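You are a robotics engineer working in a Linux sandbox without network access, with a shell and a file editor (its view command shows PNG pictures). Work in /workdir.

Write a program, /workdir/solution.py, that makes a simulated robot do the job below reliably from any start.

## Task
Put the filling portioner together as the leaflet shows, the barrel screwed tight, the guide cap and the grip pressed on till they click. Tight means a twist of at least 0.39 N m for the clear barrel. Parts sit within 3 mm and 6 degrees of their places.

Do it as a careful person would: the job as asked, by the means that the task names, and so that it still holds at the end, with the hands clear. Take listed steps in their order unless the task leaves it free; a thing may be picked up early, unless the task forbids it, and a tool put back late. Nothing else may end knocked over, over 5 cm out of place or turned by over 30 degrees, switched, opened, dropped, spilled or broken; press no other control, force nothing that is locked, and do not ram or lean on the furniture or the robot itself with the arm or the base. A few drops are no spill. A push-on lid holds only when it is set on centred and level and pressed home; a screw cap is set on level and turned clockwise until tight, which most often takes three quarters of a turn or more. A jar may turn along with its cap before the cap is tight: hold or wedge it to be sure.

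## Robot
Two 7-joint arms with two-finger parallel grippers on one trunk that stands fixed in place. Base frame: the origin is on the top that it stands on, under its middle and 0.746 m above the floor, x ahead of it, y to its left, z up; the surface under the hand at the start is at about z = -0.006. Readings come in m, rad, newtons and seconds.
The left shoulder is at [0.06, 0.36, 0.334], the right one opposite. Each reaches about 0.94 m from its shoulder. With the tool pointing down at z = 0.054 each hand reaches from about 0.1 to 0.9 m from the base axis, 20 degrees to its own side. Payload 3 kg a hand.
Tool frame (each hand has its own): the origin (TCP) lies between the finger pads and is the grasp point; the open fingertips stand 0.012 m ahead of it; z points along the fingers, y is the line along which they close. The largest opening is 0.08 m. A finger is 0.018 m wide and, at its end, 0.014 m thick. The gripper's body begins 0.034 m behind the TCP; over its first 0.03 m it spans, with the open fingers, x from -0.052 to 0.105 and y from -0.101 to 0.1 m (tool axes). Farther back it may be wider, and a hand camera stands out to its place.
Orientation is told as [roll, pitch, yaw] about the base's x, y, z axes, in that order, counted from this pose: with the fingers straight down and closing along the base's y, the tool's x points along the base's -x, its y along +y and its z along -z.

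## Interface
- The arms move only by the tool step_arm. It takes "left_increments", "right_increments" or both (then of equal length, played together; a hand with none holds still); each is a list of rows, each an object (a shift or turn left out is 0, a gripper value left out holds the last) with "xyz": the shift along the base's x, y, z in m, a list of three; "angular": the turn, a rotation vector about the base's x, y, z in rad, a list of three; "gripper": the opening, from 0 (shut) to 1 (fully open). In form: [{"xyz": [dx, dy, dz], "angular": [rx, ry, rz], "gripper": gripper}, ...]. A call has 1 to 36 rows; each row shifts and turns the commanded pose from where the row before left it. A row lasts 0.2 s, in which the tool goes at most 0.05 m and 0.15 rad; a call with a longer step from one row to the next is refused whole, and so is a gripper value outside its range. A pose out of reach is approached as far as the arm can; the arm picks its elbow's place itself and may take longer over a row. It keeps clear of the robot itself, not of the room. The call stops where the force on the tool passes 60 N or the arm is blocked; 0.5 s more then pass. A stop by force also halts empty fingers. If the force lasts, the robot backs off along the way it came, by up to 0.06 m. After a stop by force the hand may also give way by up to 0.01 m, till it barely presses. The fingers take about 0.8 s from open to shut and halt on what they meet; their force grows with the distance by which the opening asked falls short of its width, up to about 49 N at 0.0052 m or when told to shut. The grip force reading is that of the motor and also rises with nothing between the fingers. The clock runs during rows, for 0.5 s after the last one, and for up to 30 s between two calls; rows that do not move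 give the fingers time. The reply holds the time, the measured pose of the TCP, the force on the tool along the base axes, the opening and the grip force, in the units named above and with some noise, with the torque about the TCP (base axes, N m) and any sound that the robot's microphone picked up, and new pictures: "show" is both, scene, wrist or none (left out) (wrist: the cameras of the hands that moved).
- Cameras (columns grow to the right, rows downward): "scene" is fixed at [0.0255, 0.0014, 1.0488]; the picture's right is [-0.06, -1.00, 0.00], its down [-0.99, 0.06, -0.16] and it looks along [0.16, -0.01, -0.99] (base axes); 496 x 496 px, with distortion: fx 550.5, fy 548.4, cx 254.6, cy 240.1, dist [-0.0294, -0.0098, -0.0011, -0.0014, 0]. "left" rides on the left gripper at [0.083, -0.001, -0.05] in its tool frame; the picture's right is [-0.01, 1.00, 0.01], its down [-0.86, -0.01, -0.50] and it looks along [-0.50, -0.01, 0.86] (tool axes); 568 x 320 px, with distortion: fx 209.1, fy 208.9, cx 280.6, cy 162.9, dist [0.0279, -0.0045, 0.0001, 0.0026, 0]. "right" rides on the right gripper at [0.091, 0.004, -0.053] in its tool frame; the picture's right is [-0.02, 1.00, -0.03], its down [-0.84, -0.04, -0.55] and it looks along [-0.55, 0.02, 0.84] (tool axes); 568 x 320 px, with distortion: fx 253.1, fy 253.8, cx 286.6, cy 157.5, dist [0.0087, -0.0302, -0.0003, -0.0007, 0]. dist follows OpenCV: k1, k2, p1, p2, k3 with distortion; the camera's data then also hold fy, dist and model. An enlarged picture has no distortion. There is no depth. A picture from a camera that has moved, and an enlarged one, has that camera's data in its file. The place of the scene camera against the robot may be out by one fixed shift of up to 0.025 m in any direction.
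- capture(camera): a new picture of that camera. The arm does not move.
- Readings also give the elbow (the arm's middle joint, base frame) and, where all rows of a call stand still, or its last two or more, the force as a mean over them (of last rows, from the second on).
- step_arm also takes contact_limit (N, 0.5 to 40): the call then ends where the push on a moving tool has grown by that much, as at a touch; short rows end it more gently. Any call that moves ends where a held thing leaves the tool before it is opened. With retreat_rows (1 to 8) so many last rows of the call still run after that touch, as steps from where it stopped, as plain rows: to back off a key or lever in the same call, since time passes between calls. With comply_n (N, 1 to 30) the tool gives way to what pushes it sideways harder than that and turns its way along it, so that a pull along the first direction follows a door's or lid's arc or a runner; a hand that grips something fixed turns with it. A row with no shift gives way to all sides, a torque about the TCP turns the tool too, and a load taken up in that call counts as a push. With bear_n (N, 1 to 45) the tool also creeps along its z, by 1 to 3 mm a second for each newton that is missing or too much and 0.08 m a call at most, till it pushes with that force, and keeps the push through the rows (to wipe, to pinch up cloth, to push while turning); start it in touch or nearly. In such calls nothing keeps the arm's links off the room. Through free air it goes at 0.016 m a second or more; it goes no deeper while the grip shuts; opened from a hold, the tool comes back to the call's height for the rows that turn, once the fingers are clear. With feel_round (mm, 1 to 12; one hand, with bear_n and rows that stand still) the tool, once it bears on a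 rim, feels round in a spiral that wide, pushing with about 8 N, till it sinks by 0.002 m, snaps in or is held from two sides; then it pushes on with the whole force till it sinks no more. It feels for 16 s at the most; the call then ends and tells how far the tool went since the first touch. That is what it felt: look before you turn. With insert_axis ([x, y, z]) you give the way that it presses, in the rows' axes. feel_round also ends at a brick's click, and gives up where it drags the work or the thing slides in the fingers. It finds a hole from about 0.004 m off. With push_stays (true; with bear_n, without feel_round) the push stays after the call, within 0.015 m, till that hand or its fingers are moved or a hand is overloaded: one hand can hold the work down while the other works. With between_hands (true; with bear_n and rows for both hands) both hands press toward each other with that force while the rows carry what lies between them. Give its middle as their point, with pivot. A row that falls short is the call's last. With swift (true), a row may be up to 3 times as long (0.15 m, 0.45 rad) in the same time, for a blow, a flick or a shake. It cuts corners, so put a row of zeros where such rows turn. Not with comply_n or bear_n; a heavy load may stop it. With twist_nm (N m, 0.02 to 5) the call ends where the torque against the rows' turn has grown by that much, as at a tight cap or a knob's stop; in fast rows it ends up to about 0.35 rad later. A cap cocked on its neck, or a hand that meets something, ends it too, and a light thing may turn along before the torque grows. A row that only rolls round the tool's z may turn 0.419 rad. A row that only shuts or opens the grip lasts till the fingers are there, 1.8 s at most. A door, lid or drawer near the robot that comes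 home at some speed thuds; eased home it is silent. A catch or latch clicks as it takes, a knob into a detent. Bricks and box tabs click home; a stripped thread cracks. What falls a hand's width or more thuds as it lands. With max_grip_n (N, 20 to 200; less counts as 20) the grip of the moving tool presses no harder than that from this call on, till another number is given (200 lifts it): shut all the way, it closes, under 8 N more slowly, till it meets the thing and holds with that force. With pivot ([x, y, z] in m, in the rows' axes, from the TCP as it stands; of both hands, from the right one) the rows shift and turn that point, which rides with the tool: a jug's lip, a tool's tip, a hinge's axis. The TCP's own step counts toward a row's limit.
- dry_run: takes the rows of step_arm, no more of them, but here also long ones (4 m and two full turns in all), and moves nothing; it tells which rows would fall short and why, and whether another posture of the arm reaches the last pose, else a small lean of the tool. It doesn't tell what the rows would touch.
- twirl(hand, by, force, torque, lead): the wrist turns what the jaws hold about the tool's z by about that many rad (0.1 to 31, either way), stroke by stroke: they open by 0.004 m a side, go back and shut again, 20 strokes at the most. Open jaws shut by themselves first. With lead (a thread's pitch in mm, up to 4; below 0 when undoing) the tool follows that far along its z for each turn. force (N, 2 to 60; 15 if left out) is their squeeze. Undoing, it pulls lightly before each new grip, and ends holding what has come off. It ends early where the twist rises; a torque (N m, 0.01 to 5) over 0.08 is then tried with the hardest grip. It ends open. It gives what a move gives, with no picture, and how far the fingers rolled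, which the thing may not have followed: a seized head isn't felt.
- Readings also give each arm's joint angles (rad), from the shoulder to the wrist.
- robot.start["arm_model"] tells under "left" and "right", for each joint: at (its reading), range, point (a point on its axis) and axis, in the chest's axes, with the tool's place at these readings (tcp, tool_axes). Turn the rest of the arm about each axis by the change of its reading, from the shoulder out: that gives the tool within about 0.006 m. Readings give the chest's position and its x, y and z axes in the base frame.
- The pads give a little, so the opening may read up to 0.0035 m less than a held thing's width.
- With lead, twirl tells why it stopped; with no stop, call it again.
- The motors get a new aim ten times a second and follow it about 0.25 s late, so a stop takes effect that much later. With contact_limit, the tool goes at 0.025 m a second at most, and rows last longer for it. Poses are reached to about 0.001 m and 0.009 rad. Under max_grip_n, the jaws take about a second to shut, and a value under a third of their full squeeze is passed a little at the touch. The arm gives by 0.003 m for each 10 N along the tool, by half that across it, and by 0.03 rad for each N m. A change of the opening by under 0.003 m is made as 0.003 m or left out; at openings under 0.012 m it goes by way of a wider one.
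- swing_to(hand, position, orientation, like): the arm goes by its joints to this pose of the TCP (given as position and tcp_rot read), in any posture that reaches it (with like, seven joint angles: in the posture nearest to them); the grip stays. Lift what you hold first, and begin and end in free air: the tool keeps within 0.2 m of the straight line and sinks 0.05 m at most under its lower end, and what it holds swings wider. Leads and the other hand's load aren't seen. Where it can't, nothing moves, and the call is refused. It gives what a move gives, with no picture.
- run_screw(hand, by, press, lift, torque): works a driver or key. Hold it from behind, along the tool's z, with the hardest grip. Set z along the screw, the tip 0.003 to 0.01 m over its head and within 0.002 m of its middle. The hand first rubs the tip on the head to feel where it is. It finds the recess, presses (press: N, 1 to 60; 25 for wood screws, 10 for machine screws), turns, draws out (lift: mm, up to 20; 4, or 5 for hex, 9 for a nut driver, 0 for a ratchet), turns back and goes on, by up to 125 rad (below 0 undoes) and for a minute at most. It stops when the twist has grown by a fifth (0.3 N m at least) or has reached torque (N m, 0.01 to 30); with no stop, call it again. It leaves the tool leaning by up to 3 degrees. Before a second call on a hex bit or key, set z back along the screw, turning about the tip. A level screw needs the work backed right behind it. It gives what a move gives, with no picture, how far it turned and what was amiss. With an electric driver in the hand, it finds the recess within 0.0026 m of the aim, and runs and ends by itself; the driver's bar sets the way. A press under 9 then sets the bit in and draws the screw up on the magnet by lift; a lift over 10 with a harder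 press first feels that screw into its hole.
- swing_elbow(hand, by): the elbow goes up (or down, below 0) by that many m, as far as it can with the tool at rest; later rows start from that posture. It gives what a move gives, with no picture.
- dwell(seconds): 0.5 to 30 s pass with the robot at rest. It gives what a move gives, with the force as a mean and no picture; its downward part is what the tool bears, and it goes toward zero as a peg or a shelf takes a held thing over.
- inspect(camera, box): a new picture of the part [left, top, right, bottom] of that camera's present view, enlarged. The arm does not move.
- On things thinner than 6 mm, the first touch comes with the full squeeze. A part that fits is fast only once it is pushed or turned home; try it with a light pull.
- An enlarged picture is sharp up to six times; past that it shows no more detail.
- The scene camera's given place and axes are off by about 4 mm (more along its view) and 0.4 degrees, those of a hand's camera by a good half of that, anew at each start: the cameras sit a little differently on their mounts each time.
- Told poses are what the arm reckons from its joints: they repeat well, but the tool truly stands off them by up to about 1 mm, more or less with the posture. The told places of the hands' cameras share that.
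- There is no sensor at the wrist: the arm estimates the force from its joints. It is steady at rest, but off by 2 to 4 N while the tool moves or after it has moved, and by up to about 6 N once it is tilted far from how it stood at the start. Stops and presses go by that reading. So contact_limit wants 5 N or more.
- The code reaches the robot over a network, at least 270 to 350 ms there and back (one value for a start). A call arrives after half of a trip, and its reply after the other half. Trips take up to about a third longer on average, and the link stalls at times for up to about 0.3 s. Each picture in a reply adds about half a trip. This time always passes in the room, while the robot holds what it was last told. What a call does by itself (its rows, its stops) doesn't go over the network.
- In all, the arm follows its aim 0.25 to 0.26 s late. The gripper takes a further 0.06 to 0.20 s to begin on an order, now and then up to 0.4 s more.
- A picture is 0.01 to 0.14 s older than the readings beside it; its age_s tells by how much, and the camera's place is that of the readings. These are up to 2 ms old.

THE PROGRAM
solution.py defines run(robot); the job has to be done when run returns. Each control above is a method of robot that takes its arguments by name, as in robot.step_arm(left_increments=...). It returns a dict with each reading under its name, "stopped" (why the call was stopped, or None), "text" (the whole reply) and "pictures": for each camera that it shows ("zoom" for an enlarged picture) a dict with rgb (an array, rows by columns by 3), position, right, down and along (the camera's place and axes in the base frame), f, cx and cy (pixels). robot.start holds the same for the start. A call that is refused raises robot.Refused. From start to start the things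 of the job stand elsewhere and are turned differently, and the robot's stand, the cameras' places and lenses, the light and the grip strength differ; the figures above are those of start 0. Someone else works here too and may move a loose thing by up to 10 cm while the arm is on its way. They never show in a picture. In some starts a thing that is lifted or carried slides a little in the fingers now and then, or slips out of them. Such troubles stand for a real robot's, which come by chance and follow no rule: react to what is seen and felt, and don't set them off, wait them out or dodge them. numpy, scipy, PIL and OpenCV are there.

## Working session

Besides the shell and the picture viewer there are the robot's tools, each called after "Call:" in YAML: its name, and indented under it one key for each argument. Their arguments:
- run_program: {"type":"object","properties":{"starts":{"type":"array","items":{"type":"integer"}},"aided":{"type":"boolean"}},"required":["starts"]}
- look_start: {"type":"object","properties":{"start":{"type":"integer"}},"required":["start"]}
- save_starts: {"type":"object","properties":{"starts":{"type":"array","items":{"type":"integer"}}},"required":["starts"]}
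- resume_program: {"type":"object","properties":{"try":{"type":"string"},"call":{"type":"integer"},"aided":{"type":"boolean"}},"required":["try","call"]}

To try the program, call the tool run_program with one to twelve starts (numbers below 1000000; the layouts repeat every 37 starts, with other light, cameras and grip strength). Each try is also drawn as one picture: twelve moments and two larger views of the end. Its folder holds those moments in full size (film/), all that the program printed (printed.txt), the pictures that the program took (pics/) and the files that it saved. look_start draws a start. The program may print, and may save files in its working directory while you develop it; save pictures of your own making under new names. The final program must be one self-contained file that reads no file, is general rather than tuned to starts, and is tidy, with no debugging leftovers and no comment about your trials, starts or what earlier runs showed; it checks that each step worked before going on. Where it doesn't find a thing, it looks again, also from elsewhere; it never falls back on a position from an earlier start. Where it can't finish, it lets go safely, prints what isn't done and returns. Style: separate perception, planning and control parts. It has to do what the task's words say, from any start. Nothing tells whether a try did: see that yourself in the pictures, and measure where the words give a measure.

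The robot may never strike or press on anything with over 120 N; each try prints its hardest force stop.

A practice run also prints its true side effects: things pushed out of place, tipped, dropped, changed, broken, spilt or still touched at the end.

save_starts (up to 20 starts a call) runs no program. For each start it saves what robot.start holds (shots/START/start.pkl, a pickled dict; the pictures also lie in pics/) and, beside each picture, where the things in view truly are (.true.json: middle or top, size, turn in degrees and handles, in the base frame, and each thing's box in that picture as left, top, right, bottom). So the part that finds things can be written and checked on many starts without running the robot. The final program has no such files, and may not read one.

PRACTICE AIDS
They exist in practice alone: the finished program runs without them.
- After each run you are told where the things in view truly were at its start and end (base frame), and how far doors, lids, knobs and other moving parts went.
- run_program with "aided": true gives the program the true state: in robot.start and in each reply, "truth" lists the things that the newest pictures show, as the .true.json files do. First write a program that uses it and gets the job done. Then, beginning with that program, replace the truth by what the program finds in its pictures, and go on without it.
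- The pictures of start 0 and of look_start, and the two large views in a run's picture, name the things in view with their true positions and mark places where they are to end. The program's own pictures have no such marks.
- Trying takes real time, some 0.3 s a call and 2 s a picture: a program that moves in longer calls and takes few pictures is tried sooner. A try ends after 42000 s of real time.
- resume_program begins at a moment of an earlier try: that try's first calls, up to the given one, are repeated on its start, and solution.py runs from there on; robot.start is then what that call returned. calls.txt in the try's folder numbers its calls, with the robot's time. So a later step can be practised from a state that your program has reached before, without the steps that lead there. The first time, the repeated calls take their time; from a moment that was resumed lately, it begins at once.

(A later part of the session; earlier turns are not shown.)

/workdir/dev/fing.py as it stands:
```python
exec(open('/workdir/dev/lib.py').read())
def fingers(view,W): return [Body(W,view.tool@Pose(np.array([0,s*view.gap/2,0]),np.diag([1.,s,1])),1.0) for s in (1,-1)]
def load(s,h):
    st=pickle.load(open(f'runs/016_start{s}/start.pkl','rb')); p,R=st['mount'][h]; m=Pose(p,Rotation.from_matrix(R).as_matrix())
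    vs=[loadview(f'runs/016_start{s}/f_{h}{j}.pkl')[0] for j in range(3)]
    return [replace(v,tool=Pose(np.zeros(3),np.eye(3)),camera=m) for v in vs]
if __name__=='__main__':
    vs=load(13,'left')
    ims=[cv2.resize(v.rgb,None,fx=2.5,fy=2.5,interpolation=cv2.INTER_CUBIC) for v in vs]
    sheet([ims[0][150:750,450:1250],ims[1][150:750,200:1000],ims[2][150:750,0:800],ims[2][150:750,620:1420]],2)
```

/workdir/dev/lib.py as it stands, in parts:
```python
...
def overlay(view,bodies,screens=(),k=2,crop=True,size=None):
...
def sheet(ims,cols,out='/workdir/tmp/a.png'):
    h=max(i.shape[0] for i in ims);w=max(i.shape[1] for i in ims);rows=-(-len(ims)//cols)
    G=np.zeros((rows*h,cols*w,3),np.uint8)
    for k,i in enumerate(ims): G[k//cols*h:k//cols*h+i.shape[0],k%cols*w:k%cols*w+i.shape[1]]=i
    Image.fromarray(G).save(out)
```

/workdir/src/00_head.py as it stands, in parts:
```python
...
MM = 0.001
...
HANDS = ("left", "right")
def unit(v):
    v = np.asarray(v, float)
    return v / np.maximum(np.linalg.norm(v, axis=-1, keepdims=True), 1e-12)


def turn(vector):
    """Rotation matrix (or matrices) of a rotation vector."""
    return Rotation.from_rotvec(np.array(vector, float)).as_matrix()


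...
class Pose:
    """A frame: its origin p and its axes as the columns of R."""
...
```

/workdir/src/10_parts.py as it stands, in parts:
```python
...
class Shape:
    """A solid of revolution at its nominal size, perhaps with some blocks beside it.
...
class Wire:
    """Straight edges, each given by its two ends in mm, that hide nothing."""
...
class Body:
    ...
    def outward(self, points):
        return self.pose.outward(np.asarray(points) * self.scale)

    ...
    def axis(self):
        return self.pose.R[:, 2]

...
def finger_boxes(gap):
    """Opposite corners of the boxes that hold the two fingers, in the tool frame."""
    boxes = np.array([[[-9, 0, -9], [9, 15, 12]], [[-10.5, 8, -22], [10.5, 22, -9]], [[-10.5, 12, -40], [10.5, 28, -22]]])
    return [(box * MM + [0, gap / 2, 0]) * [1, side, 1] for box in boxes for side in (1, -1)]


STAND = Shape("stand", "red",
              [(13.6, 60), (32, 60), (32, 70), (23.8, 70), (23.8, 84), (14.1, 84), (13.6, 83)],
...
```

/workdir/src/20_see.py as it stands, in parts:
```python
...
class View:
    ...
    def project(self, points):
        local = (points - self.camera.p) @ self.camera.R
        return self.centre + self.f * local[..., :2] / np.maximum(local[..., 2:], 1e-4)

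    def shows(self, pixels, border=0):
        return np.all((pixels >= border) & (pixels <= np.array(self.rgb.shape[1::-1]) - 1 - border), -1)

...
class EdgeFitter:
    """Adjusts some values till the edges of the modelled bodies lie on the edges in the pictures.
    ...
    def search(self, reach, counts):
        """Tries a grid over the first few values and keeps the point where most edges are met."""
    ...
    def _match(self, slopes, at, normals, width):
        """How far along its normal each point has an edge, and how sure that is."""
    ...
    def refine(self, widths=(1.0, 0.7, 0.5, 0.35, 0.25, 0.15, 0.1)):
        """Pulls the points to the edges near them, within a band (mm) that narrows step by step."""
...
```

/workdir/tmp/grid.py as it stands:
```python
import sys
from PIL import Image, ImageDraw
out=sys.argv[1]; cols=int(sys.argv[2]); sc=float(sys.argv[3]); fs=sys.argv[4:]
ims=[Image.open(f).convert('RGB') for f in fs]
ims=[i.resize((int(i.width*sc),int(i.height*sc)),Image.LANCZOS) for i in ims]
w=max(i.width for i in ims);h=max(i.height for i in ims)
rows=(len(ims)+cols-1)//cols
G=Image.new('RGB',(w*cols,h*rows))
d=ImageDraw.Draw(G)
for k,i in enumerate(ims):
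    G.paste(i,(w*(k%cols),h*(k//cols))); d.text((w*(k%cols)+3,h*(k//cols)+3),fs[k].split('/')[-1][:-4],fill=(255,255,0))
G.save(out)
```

View /workdir/tmp/a.png

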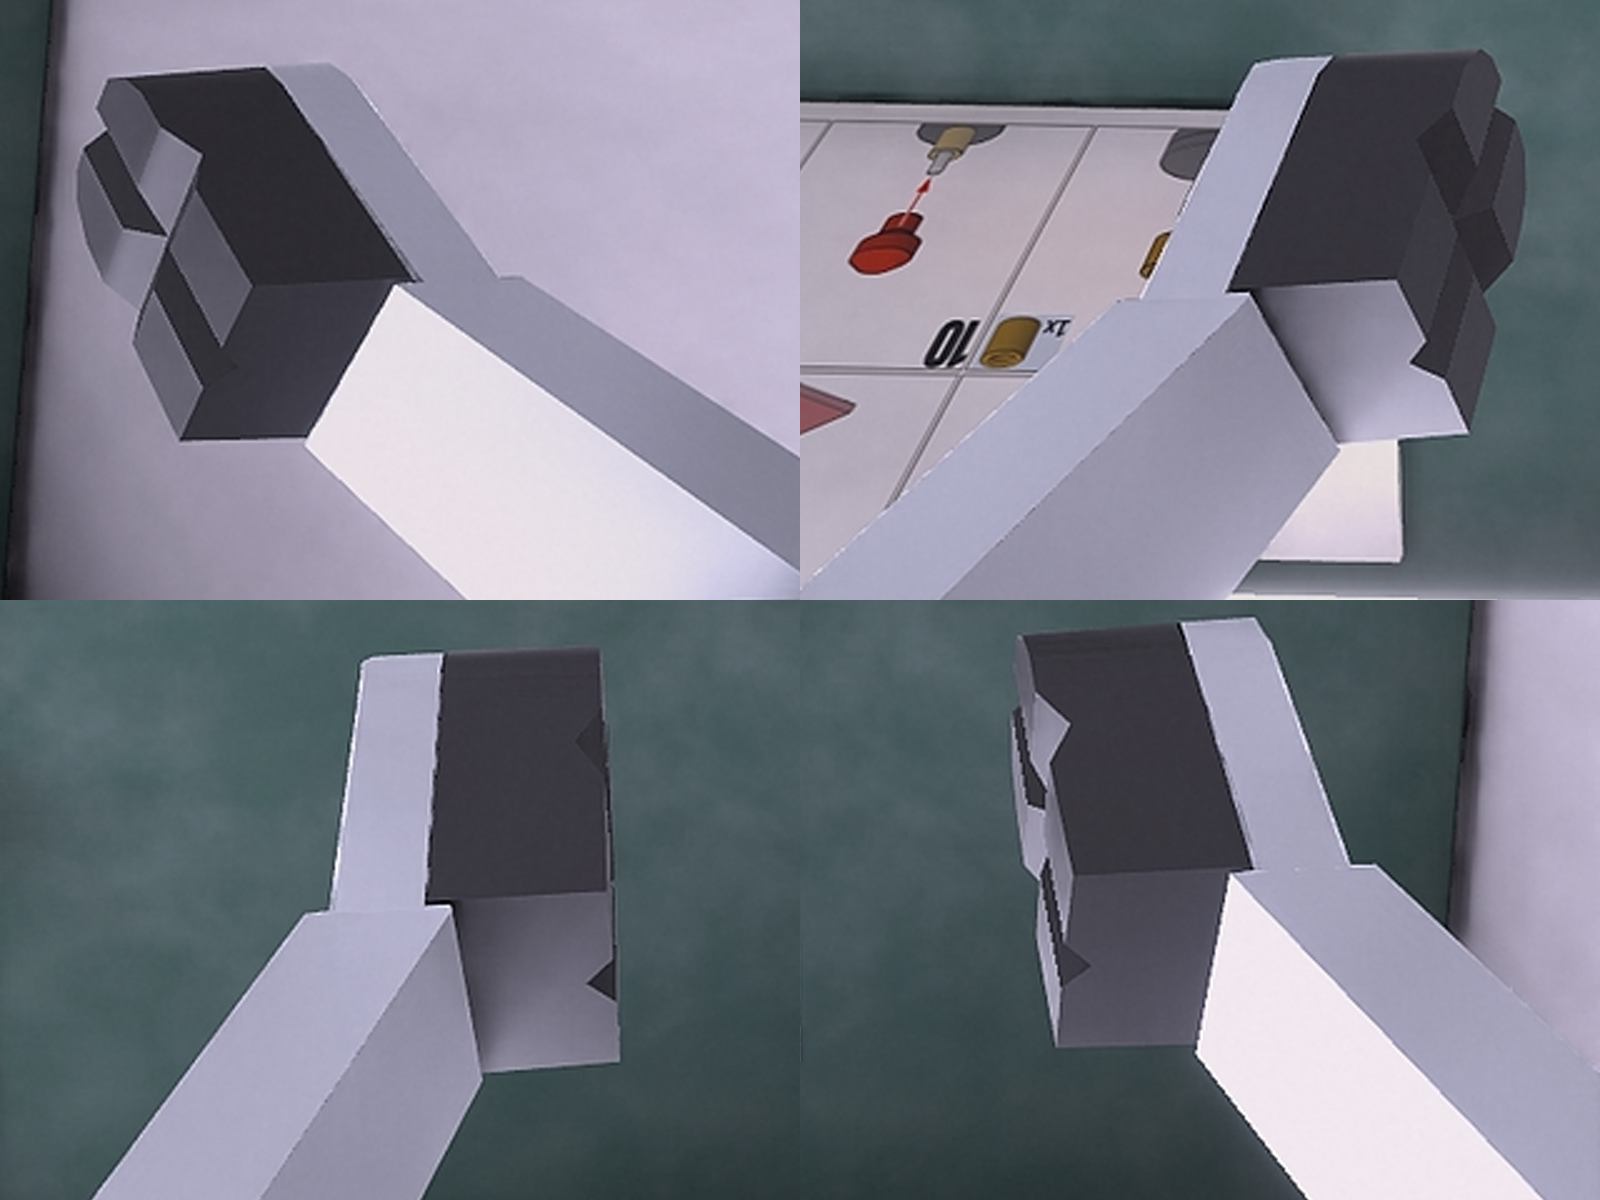

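```bash
cd /workdir && cat > dev/fing2.py <<'E'
__name__='x'; exec(open('/workdir/dev/fing.py').read())
vs=load(13,'left')
T=[(0,1,450,150),(1,-1,200-800,150),(2,-1,0,150-600),(2,1,620-800,150-600)]
P=np.array([[(253,286),(1394,279),(608,891),(1072,875)],[(180,438),(1468,433),(619,1061),(1058,1046)],[(396,286),(1249,293),(449,907),(1231,872)],[(305,445),(1339,450),(482,1078),(1196,1053)],[(423,281),(1225,290),(426,903),(1253,868)],[(277,78),(1318,72),(440,668),(1186,637)],[(498,280),(1141,298),(330,910),(1348,866)],[(350,76),(1243,80),(359,672),(1268,636)],[(520,276),(1120,299),(305,912),(1376,865)]],float)
Ls=np.array([[(800,570),(945,595),(258,1198),(1568,1195)],[(468,598),(1225,597),(415,1198),(1312,1198)],[(800,447),(805,570),(95,1198),(1598,1070)]],float)
def pr(X,k):
    j,s,x0,y0=T[k]; v=vs[j]; return (v.project((X*MM+[0,v.gap/2,0])*[1,s,1])+0.5)*2.5-0.5-[x0,y0]
X=[]
for p in P:
    r=least_squares(lambda x:np.concatenate([pr(x,k)-p[k] for k in range(4)]),np.zeros(3)); X.append(r.x); print(r.x,np.abs(r.fun).max().round(1))
for i,l in zip((2,3,8),Ls):
    def f(x):
        o=[]
        for k in range(4):
            a=pr(X[i],k); d=unit(pr(X[i]+[x[0],x[1],-6],k)-a); e=l[k]-a; o.append(d[0]*e[1]-d[1]*e[0])
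        return o
    r=least_squares(f,[0,4.]); print(r.x,r.fun)
print([v.gap for v in vs])
E
python3 dev/fing2.py
```

```text
[ 6.668 -0.35  -4.84 ] 25.4
[-10.789  -0.211  -4.672] 24.7
[ 6.461  7.753 -5.086] 25.4
[-10.89    7.587  -5.288] 24.1
[ 7.333  8.749 -5.372] 26.9
[6.133 9.174 9.459] 21.0
[ 6.29  13.841 -4.927] 24.6
[ 6.136 13.959  9.296] 21.4
[ 6.095 15.24  -4.794] 26.4
[0.197 3.89 ] [-11.317 -29.418 -27.055 -32.074]
[-1.164  4.161] [-10.394 -23.253 -15.267 -17.805]
[1.563 2.698] [-14.521 -21.623 -12.574 -24.874]
[0.0801, 0.0801, 0.0147]
```

```bash
cd /workdir && cat > dev/fing3.py <<'E'
__name__='x'; exec(open('/workdir/dev/fing.py').read())
def lines(g):
    a,yp,yb,ys,yo,d1,d2,a2=g; z=-6
    return [[(a,yp,z),(a,yp,8)],[(a,yb,z),(a,yb,8)],[(a,0,z),(a,8,z)],[(-a,0,z),(-a,8,z)],[(a,ys,z),(-a,ys,z)],
      [(a,ys,z),(a2,ys+d1,-20)],[(-a,ys,z),(-a2,ys+d1,-20)],[(a,yo,z),(a2,yo+d2,-20)],[(a,0,z),(-a,0,z)]]
g=np.array([8.7,9.1,14,7.8,15.2,9.3,9.3,8.7])
D={(s,h):load(s,h) for s in (13,14,17,19,24,31,32,35) for h in HANDS}
def cam(v,x): return replace(v,camera=Pose(x[:3],turn(x[3:6]) if len(x)>3 else np.eye(3))@v.camera)
C={}
W=Wire(lines(g))
for k,vs in D.items():
    t=time.time()
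    f=EdgeFitter(lambda x:[(cam(v,x),fingers(v,W),()) for v in vs],np.zeros(3),[.003]*3).search([.008]*3,[21]*3).refine()
    C[k]=f.values; print(k,f.values*1000,f.errors*1000,'%.2f'%f.support,'%.1f'%(time.time()-t))
for it in range(3):
    def sc(x):
        W=Wire(lines(x)); return [(cam(v,C[k]),fingers(v,W),()) for k,vs in D.items() for v in vs]
    g=EdgeFitter(sc,g,[0.5]*8).refine((0.4,0.25,0.15,0.1)).values; print(g)
    W=Wire(lines(g))
    for k,vs in D.items():
        f=EdgeFitter(lambda x:[(cam(v,x),fingers(v,W),()) for v in vs],np.r_[C[k][:3],0,0,0],[.003]*3+[.004]*3).refine((0.4,0.25,0.15,0.1,0.1)); C[k]=f.values
        if it==2:
            f2=EdgeFitter(lambda x:[(cam(v,x),fingers(v,W),()) for v in vs[:2]],np.zeros(6),[.003]*3+[.004]*3).search([.008]*3,[21]*3).refine()
            print(k,f.values*1000,f.errors[3:]*1000,'%.2f'%f.support,(f2.values-f.values)*1000)
A=np.array(list(C.values()))*1000; print(A.mean(0),A.std(0))
sheet([overlay(cam(v,C[k]),fingers(v,W),size=400) for k in [(13,'left'),(35,'right')] for v in D[k]],3)
E
python3 dev/fing3.py
```

```text
(13, 'left') [ 3.366 -1.128 -2.009] [0.27  0.041 0.075] 0.62 0.2
(13, 'right') [-0.27   0.479 -4.809] [0.206 0.045 0.087] 0.63 0.2
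(14, 'left') [ 0.66   1.758 -4.494] [0.302 0.041 0.08 ] 0.73 0.2
(14, 'right') [-2.251 -0.081 -1.325] [0.278 0.039 0.065] 0.64 0.2
(17, 'left') [-1.294  1.724 -3.879] [0.205 0.04  0.076] 0.64 0.2
(17, 'right') [ 2.459  2.915 -3.468] [0.231 0.041 0.076] 0.75 0.2
(19, 'left') [ 2.072 -1.008 -2.512] [0.17  0.039 0.08 ] 0.71 0.2
(19, 'right') [ 0.4    2.008 -2.173] [0.165 0.037 0.077] 0.71 0.2
(24, 'left') [ 1.235  0.685 -4.761] [0.167 0.039 0.076] 0.79 0.2
(24, 'right') [-0.019  2.104 -0.988] [0.152 0.038 0.075] 0.71 0.2
(31, 'left') [ 0.482  0.995 -0.503] [0.167 0.038 0.067] 0.77 0.2
(31, 'right') [ 2.949 -0.728 -4.705] [0.249 0.042 0.082] 0.60 0.2
(32, 'left') [ 2.296  3.126 -5.102] [0.182 0.041 0.078] 0.71 0.2
(32, 'right') [-0.617 -0.533  2.013] [0.155 0.04  0.066] 0.59 0.2
(35, 'left') [-2.049 -2.117  0.216] [0.247 0.038 0.07 ] 0.64 0.2
(35, 'right') [-1.976  2.349 -4.324] [0.177 0.04  0.076] 0.64 0.2
[ 8.7  9.1 14.   7.8 15.2  9.3  9.3  8.7]
[ 8.7  9.1 14.   7.8 15.2  9.3  9.3  8.7]
[ 8.7  9.1 14.   7.8 15.2  9.3  9.3  8.7]
(13, 'left') [ 3.254 -1.155 -1.976 -2.534 -0.429  2.377] [1.837 3.827 2.947] 0.77 [ 2.495  9.658 -1.761  1.497  0.36  -1.836]
(13, 'right') [ 0.046  0.507 -5.019 -2.409  0.047  0.048] [2.401 3.887 3.59 ] 0.60 [-0.088  0.107 -0.01   2.408  0.151 -0.042]
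(14, 'left') [ 0.103  1.724 -4.54  -3.611  0.31   2.038] [2.054 3.878 3.006] 0.67 [ 0.386  0.111 -0.011  3.373  0.083 -1.508]
(14, 'right') [-1.582 -0.103 -1.311 -0.89   1.06   0.805] [1.914 3.853 3.283] 0.71 [-0.106  0.027 -0.013  0.947 -0.041 -0.497]
(17, 'left') [-1.686  1.676 -3.834 -3.465  0.501  0.201] [1.916 3.863 3.1  ] 0.71 [ 0.408  0.121 -0.003  2.709 -0.227  0.573]
(17, 'right') [ 2.402  2.887 -3.498 -2.754  0.661  1.373] [2.064 3.88  3.006] 0.71 [-0.006  0.014 -0.024  0.411 -0.021  0.131]
(19, 'left') [ 2.09  -0.997 -2.516  0.382  0.     2.39 ] [1.896 3.844 2.852] 0.71 [-2.71  -4.046  4.944 -0.092  0.083 -2.422]
(19, 'right') [ 0.343  2.015 -2.18  -0.167 -0.212  1.83 ] [1.84  3.836 2.925] 0.71 [ 1.666 -0.014 -6.385  0.16  -0.043 -1.821]
(24, 'left') [ 1.195  0.706 -4.771  1.132 -0.348  2.23 ] [1.866 3.832 2.825] 0.71 [-1.838 -3.38   4.697 -0.899  0.418 -2.277]
(24, 'right') [-0.01   2.096 -0.992  0.484 -0.55  -1.182] [1.862 3.826 2.736] 0.75 [-0.055  0.026  0.025  0.081  0.436  0.743]
(31, 'left') [ 0.503  0.992 -0.513 -0.519  0.143  0.1  ] [1.806 3.818 2.815] 0.77 [ 2.713  0.029 -6.488  1.774  0.054 -0.843]
(31, 'right') [ 2.949 -0.695 -4.737  1.439  0.15  -0.159] [2.121 3.901 3.098] 0.67 [ 0.001 -0.103 -0.088 -0.437  0.606 -0.779]
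(32, 'left') [ 2.305  3.15  -5.113  1.311 -0.219 -1.297] [1.794 3.843 3.07 ] 0.71 [-2.621 -4.346  4.534 -1.343 -0.043  1.386]
(32, 'right') [-0.635 -0.543  2.012 -0.003 -0.293 -1.885] [1.737 3.801 2.652] 0.67 [-3.063  0.068 -6.678 -0.514  0.22   1.918]
(35, 'left') [-2.008 -2.123  0.223 -0.023 -0.282  1.435] [1.883 3.84  3.153] 0.64 [ 2.856  0.097 -6.599 -1.372  0.505 -0.45 ]
(35, 'right') [-1.97   2.372 -4.322  1.744  0.447 -0.103] [1.992 3.91  2.907] 0.68 [-0.206 -0.103 -0.011 -2.63   0.042  0.288]
[ 0.456  0.782 -2.693 -0.618  0.062  0.638] [1.712 1.535 2.073 1.738 0.43  1.338]
```

View /workdir/tmp/a.png

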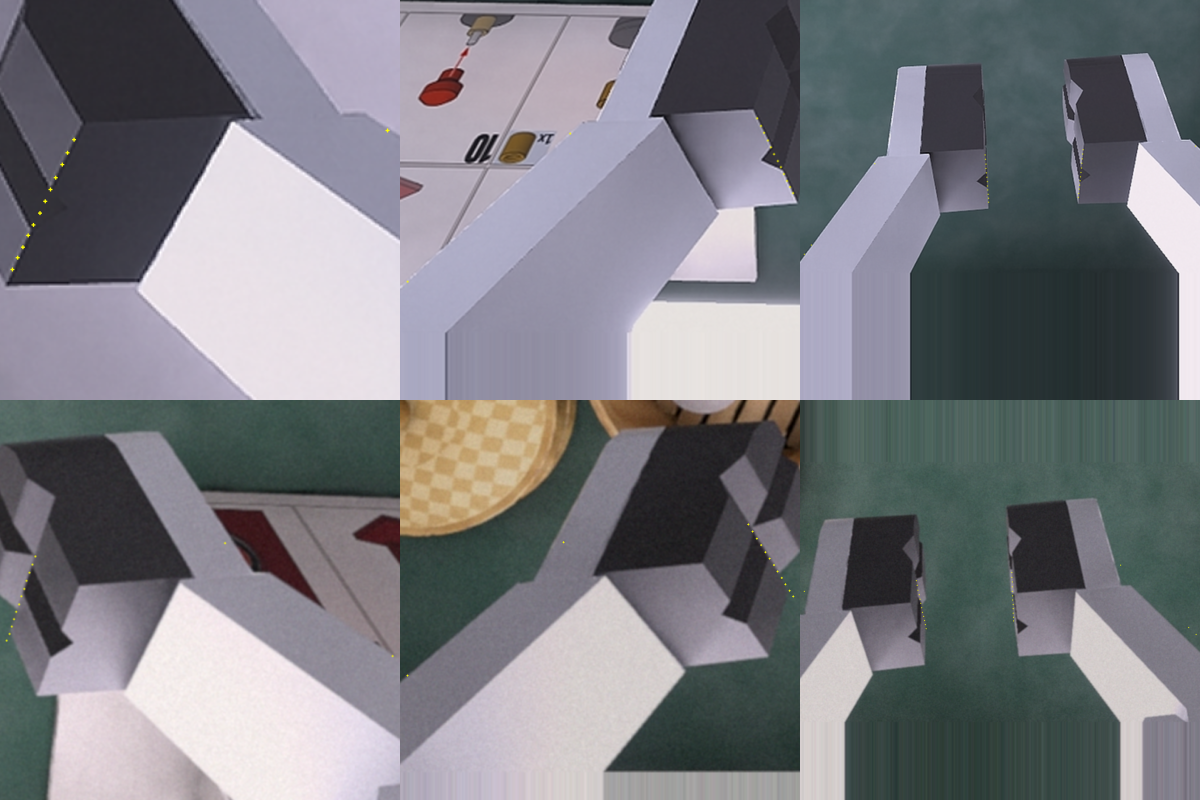

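```bash
cd /workdir && python3 - <<'E'
s=open('dev/fing3.py').read()
s=s.replace("return replace(v,camera=","return replace(v,tool=None,camera=")
a=s.index("    def sc(x):"); b=s.index("    W=Wire(lines(g))\n    for k,vs in D.items():\n        f=EdgeFitter(lambda x:[(cam(v,x),fingers(v,W),()) for v in vs],np.r_")
s=s[:a]+'''    for width in (5,3,2,1.5,1.2):
        N=np.eye(8)*4; p=np.zeros(8)
        for k,vs in D.items():
            E=EF[k]
            for v,sl in zip(vs,E.slopes):
                c=cam(v,C[k])
                def px(x,t=0):
                    W=Wire(lines(x)); return np.concatenate([c.project(b.outward(W.points+t*W.tangents)) for b in fingers(v,W)])
                at=px(g); n=unit(px(g,1e-4)-at)[:,::-1]*[1,-1]; ok=c.shows(at,3)
                J=np.stack([np.sum((px(g+0.01*e)-at)*n,1)/0.01 for e in np.eye(8)],1)[ok]
                off,sure=E._match(sl,at[ok],n[ok],width); N+=(J.T*sure)@J; p+=(J.T*sure)@off
        g=g+np.linalg.solve(N,p)
    print(g)
'''+s[b:]
s=s.replace("C={}","C={};EF={}").replace("    f=EdgeFitter(lambda x:[(cam(v,x),fingers(v,W),()) for v in vs],np.zeros(3),[.003]*3).search","    EF[k]=EdgeFitter(lambda x:[(cam(v,x),fingers(v,W),()) for v in vs],np.zeros(3),[.003]*3);f=EF[k].search").replace("; print(k,f.values*1000,f.errors*1000,'%.2f'%f.support,'%.1f'%(time.time()-t))","")
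open('dev/fing3.py','w').write(s)
E
python3 dev/fing3.py
```

```text
[ 8.763  9.186 14.09   7.892 15.284  7.425  7.865 10.184]
[ 8.745  9.286 14.201  7.945 15.341  7.373  7.789 10.228]
[ 8.741  9.346 14.274  8.004 15.392  7.316  7.745 10.254]
(13, 'left') [ 3.252 -1.133 -1.803 -0.534  5.155  4.892] [0.807 1.859 1.159] 0.78 [ 0.097 -0.083 -0.069 -1.947 -1.868 -2.733]
(13, 'right') [ 0.613  0.428  1.998 -0.17   6.205 -1.561] [0.795 1.815 1.151] 0.80 [ 0.121  0.007 -0.107 -0.122 -2.202  0.189]
(14, 'left') [-2.606  1.693  2.366  0.51   5.619  0.289] [0.744 1.747 1.161] 0.78 [ 0.026 -0.046 -0.034 -0.582 -2.043 -1.663]
(14, 'right') [-1.518 -0.211  5.729 -1.522  8.838  2.561] [0.714 1.731 1.104] 0.73 [ 0.058  0.014 -0.111 -0.949 -3.139 -0.693]
(17, 'left') [-4.215  1.595  3.117  2.13   6.418 -1.739] [0.707 1.785 1.135] 0.75 [ 0.051 -0.001 -0.068 -0.18  -2.417 -0.147]
(17, 'right') [ 0.188  2.915  3.475  1.8    3.451 -0.754] [0.759 1.779 1.098] 0.78 [ 0.069  0.005 -0.053  0.35  -1.663  0.264]
(19, 'left') [ 2.164 -1.015 -2.246  1.651  5.931  4.731] [0.801 1.901 1.174] 0.74 [ 0.061 -0.09  -0.057 -0.846 -3.262 -2.449]
(19, 'right') [ 0.353  2.    -1.839  1.459  9.954  4.57 ] [0.806 1.828 1.158] 0.77 [ 0.038 -0.107 -0.03  -1.596 -2.654 -3.796]
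(24, 'left') [ 1.208  0.702 -4.524  0.463  4.581  2.614] [0.81  1.843 1.117] 0.82 [ 0.063 -0.085 -0.05  -0.506 -1.212 -1.95 ]
(24, 'right') [ 0.089  2.111 -0.829  0.59   2.306 -1.546] [0.765 1.775 1.116] 0.90 [ 0.04   0.009 -0.049  0.137 -1.704  0.275]
(31, 'left') [ 0.747  0.988 -0.315 -0.016  5.88   1.655] [0.733 1.752 1.03 ] 0.83 [-0.007 -0.064  0.007 -0.444 -1.593 -1.546]
(31, 'right') [ 0.309 -0.684  2.012  0.627  4.5    6.229] [0.685 1.721 1.061] 0.87 [ 0.039 -0.071 -0.047 -1.544 -1.946 -3.032]
(32, 'left') [ 2.155  3.021 -4.904  0.527  3.36  -4.751] [0.809 1.946 1.292] 0.81 [ 0.072  0.062 -0.03   1.459 -1.399  2.689]
(32, 'right') [-0.444 -0.535  2.219  0.651  4.037 -2.238] [0.723 1.727 1.081] 0.83 [ 0.031  0.019 -0.072 -0.073 -1.997  0.34 ]
(35, 'left') [-1.744 -2.083  0.38  -0.022  4.298  4.239] [0.791 1.869 1.205] 0.72 [ 0.045 -0.098 -0.055 -1.884 -2.383 -3.503]
(35, 'right') [-5.592  2.247  2.524 -2.76   6.911 -0.18 ] [0.717 1.709 0.986] 0.73 [ 0.052  0.034 -0.117  0.136 -3.228  0.471]
[-0.315  0.752  0.46   0.337  5.465  1.188] [2.269 1.512 2.886 1.199 1.923 3.099]
```

View /workdir/tmp/a.png

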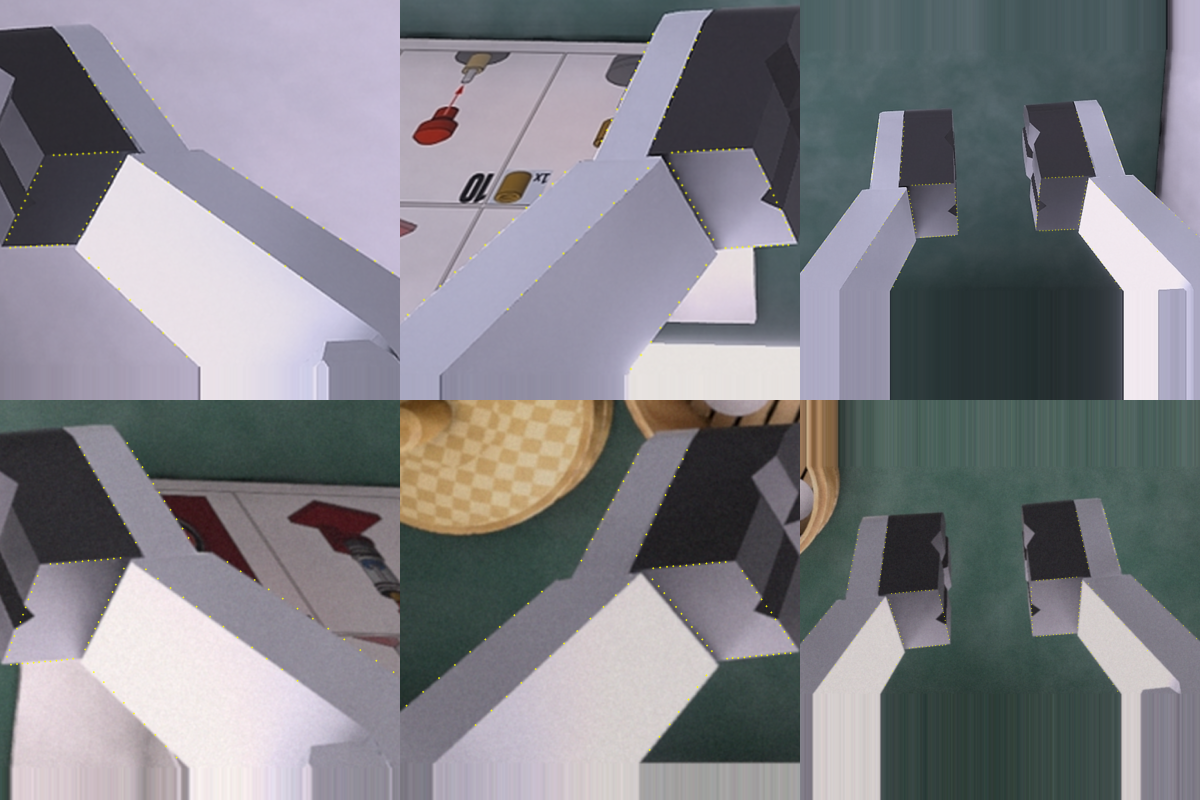

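```bash
cd /workdir && python3 - <<'E'
s=open('src/10_parts.py').read()
s=s.replace("[[[-9, 0, -9], [9, 15, 12]], [[-10.5, 8, -22], [10.5, 22, -9]], [[-10.5, 12, -40], [10.5, 28, -22]]]","[[[-9, 0, -6], [9, 15, 12]], [[-10.5, 8, -20], [10.5, 23, -6]], [[-11, 11, -40], [11, 27, -20]]]")
s=s.replace('''STAND = Shape(''','''FINGER = Wire([[(8.75, 9.3, -6), (8.75, 9.3, 8)], [(8.75, 14.2, -6), (8.75, 14.2, 8)],
               [(8.75, 0, -6), (8.75, 8, -6)], [(-8.75, 0, -6), (-8.75, 8, -6)],
               [(8.75, 0, -6), (-8.75, 0, -6)], [(8.75, 8, -6), (-8.75, 8, -6)],
               [(8.75, 8, -6), (10.25, 15.3, -20)], [(-8.75, 8, -6), (-10.25, 15.3, -20)],
               [(8.75, 15.4, -6), (10.25, 23.1, -20)]])
STAND = Shape(''')
open('src/10_parts.py','w').write(s)
E
python3 tmp/grid.py tmp/a.png 3 0.95 runs/016_start32/v_{left,right}[0-4].png
```

```text
(no output)
```

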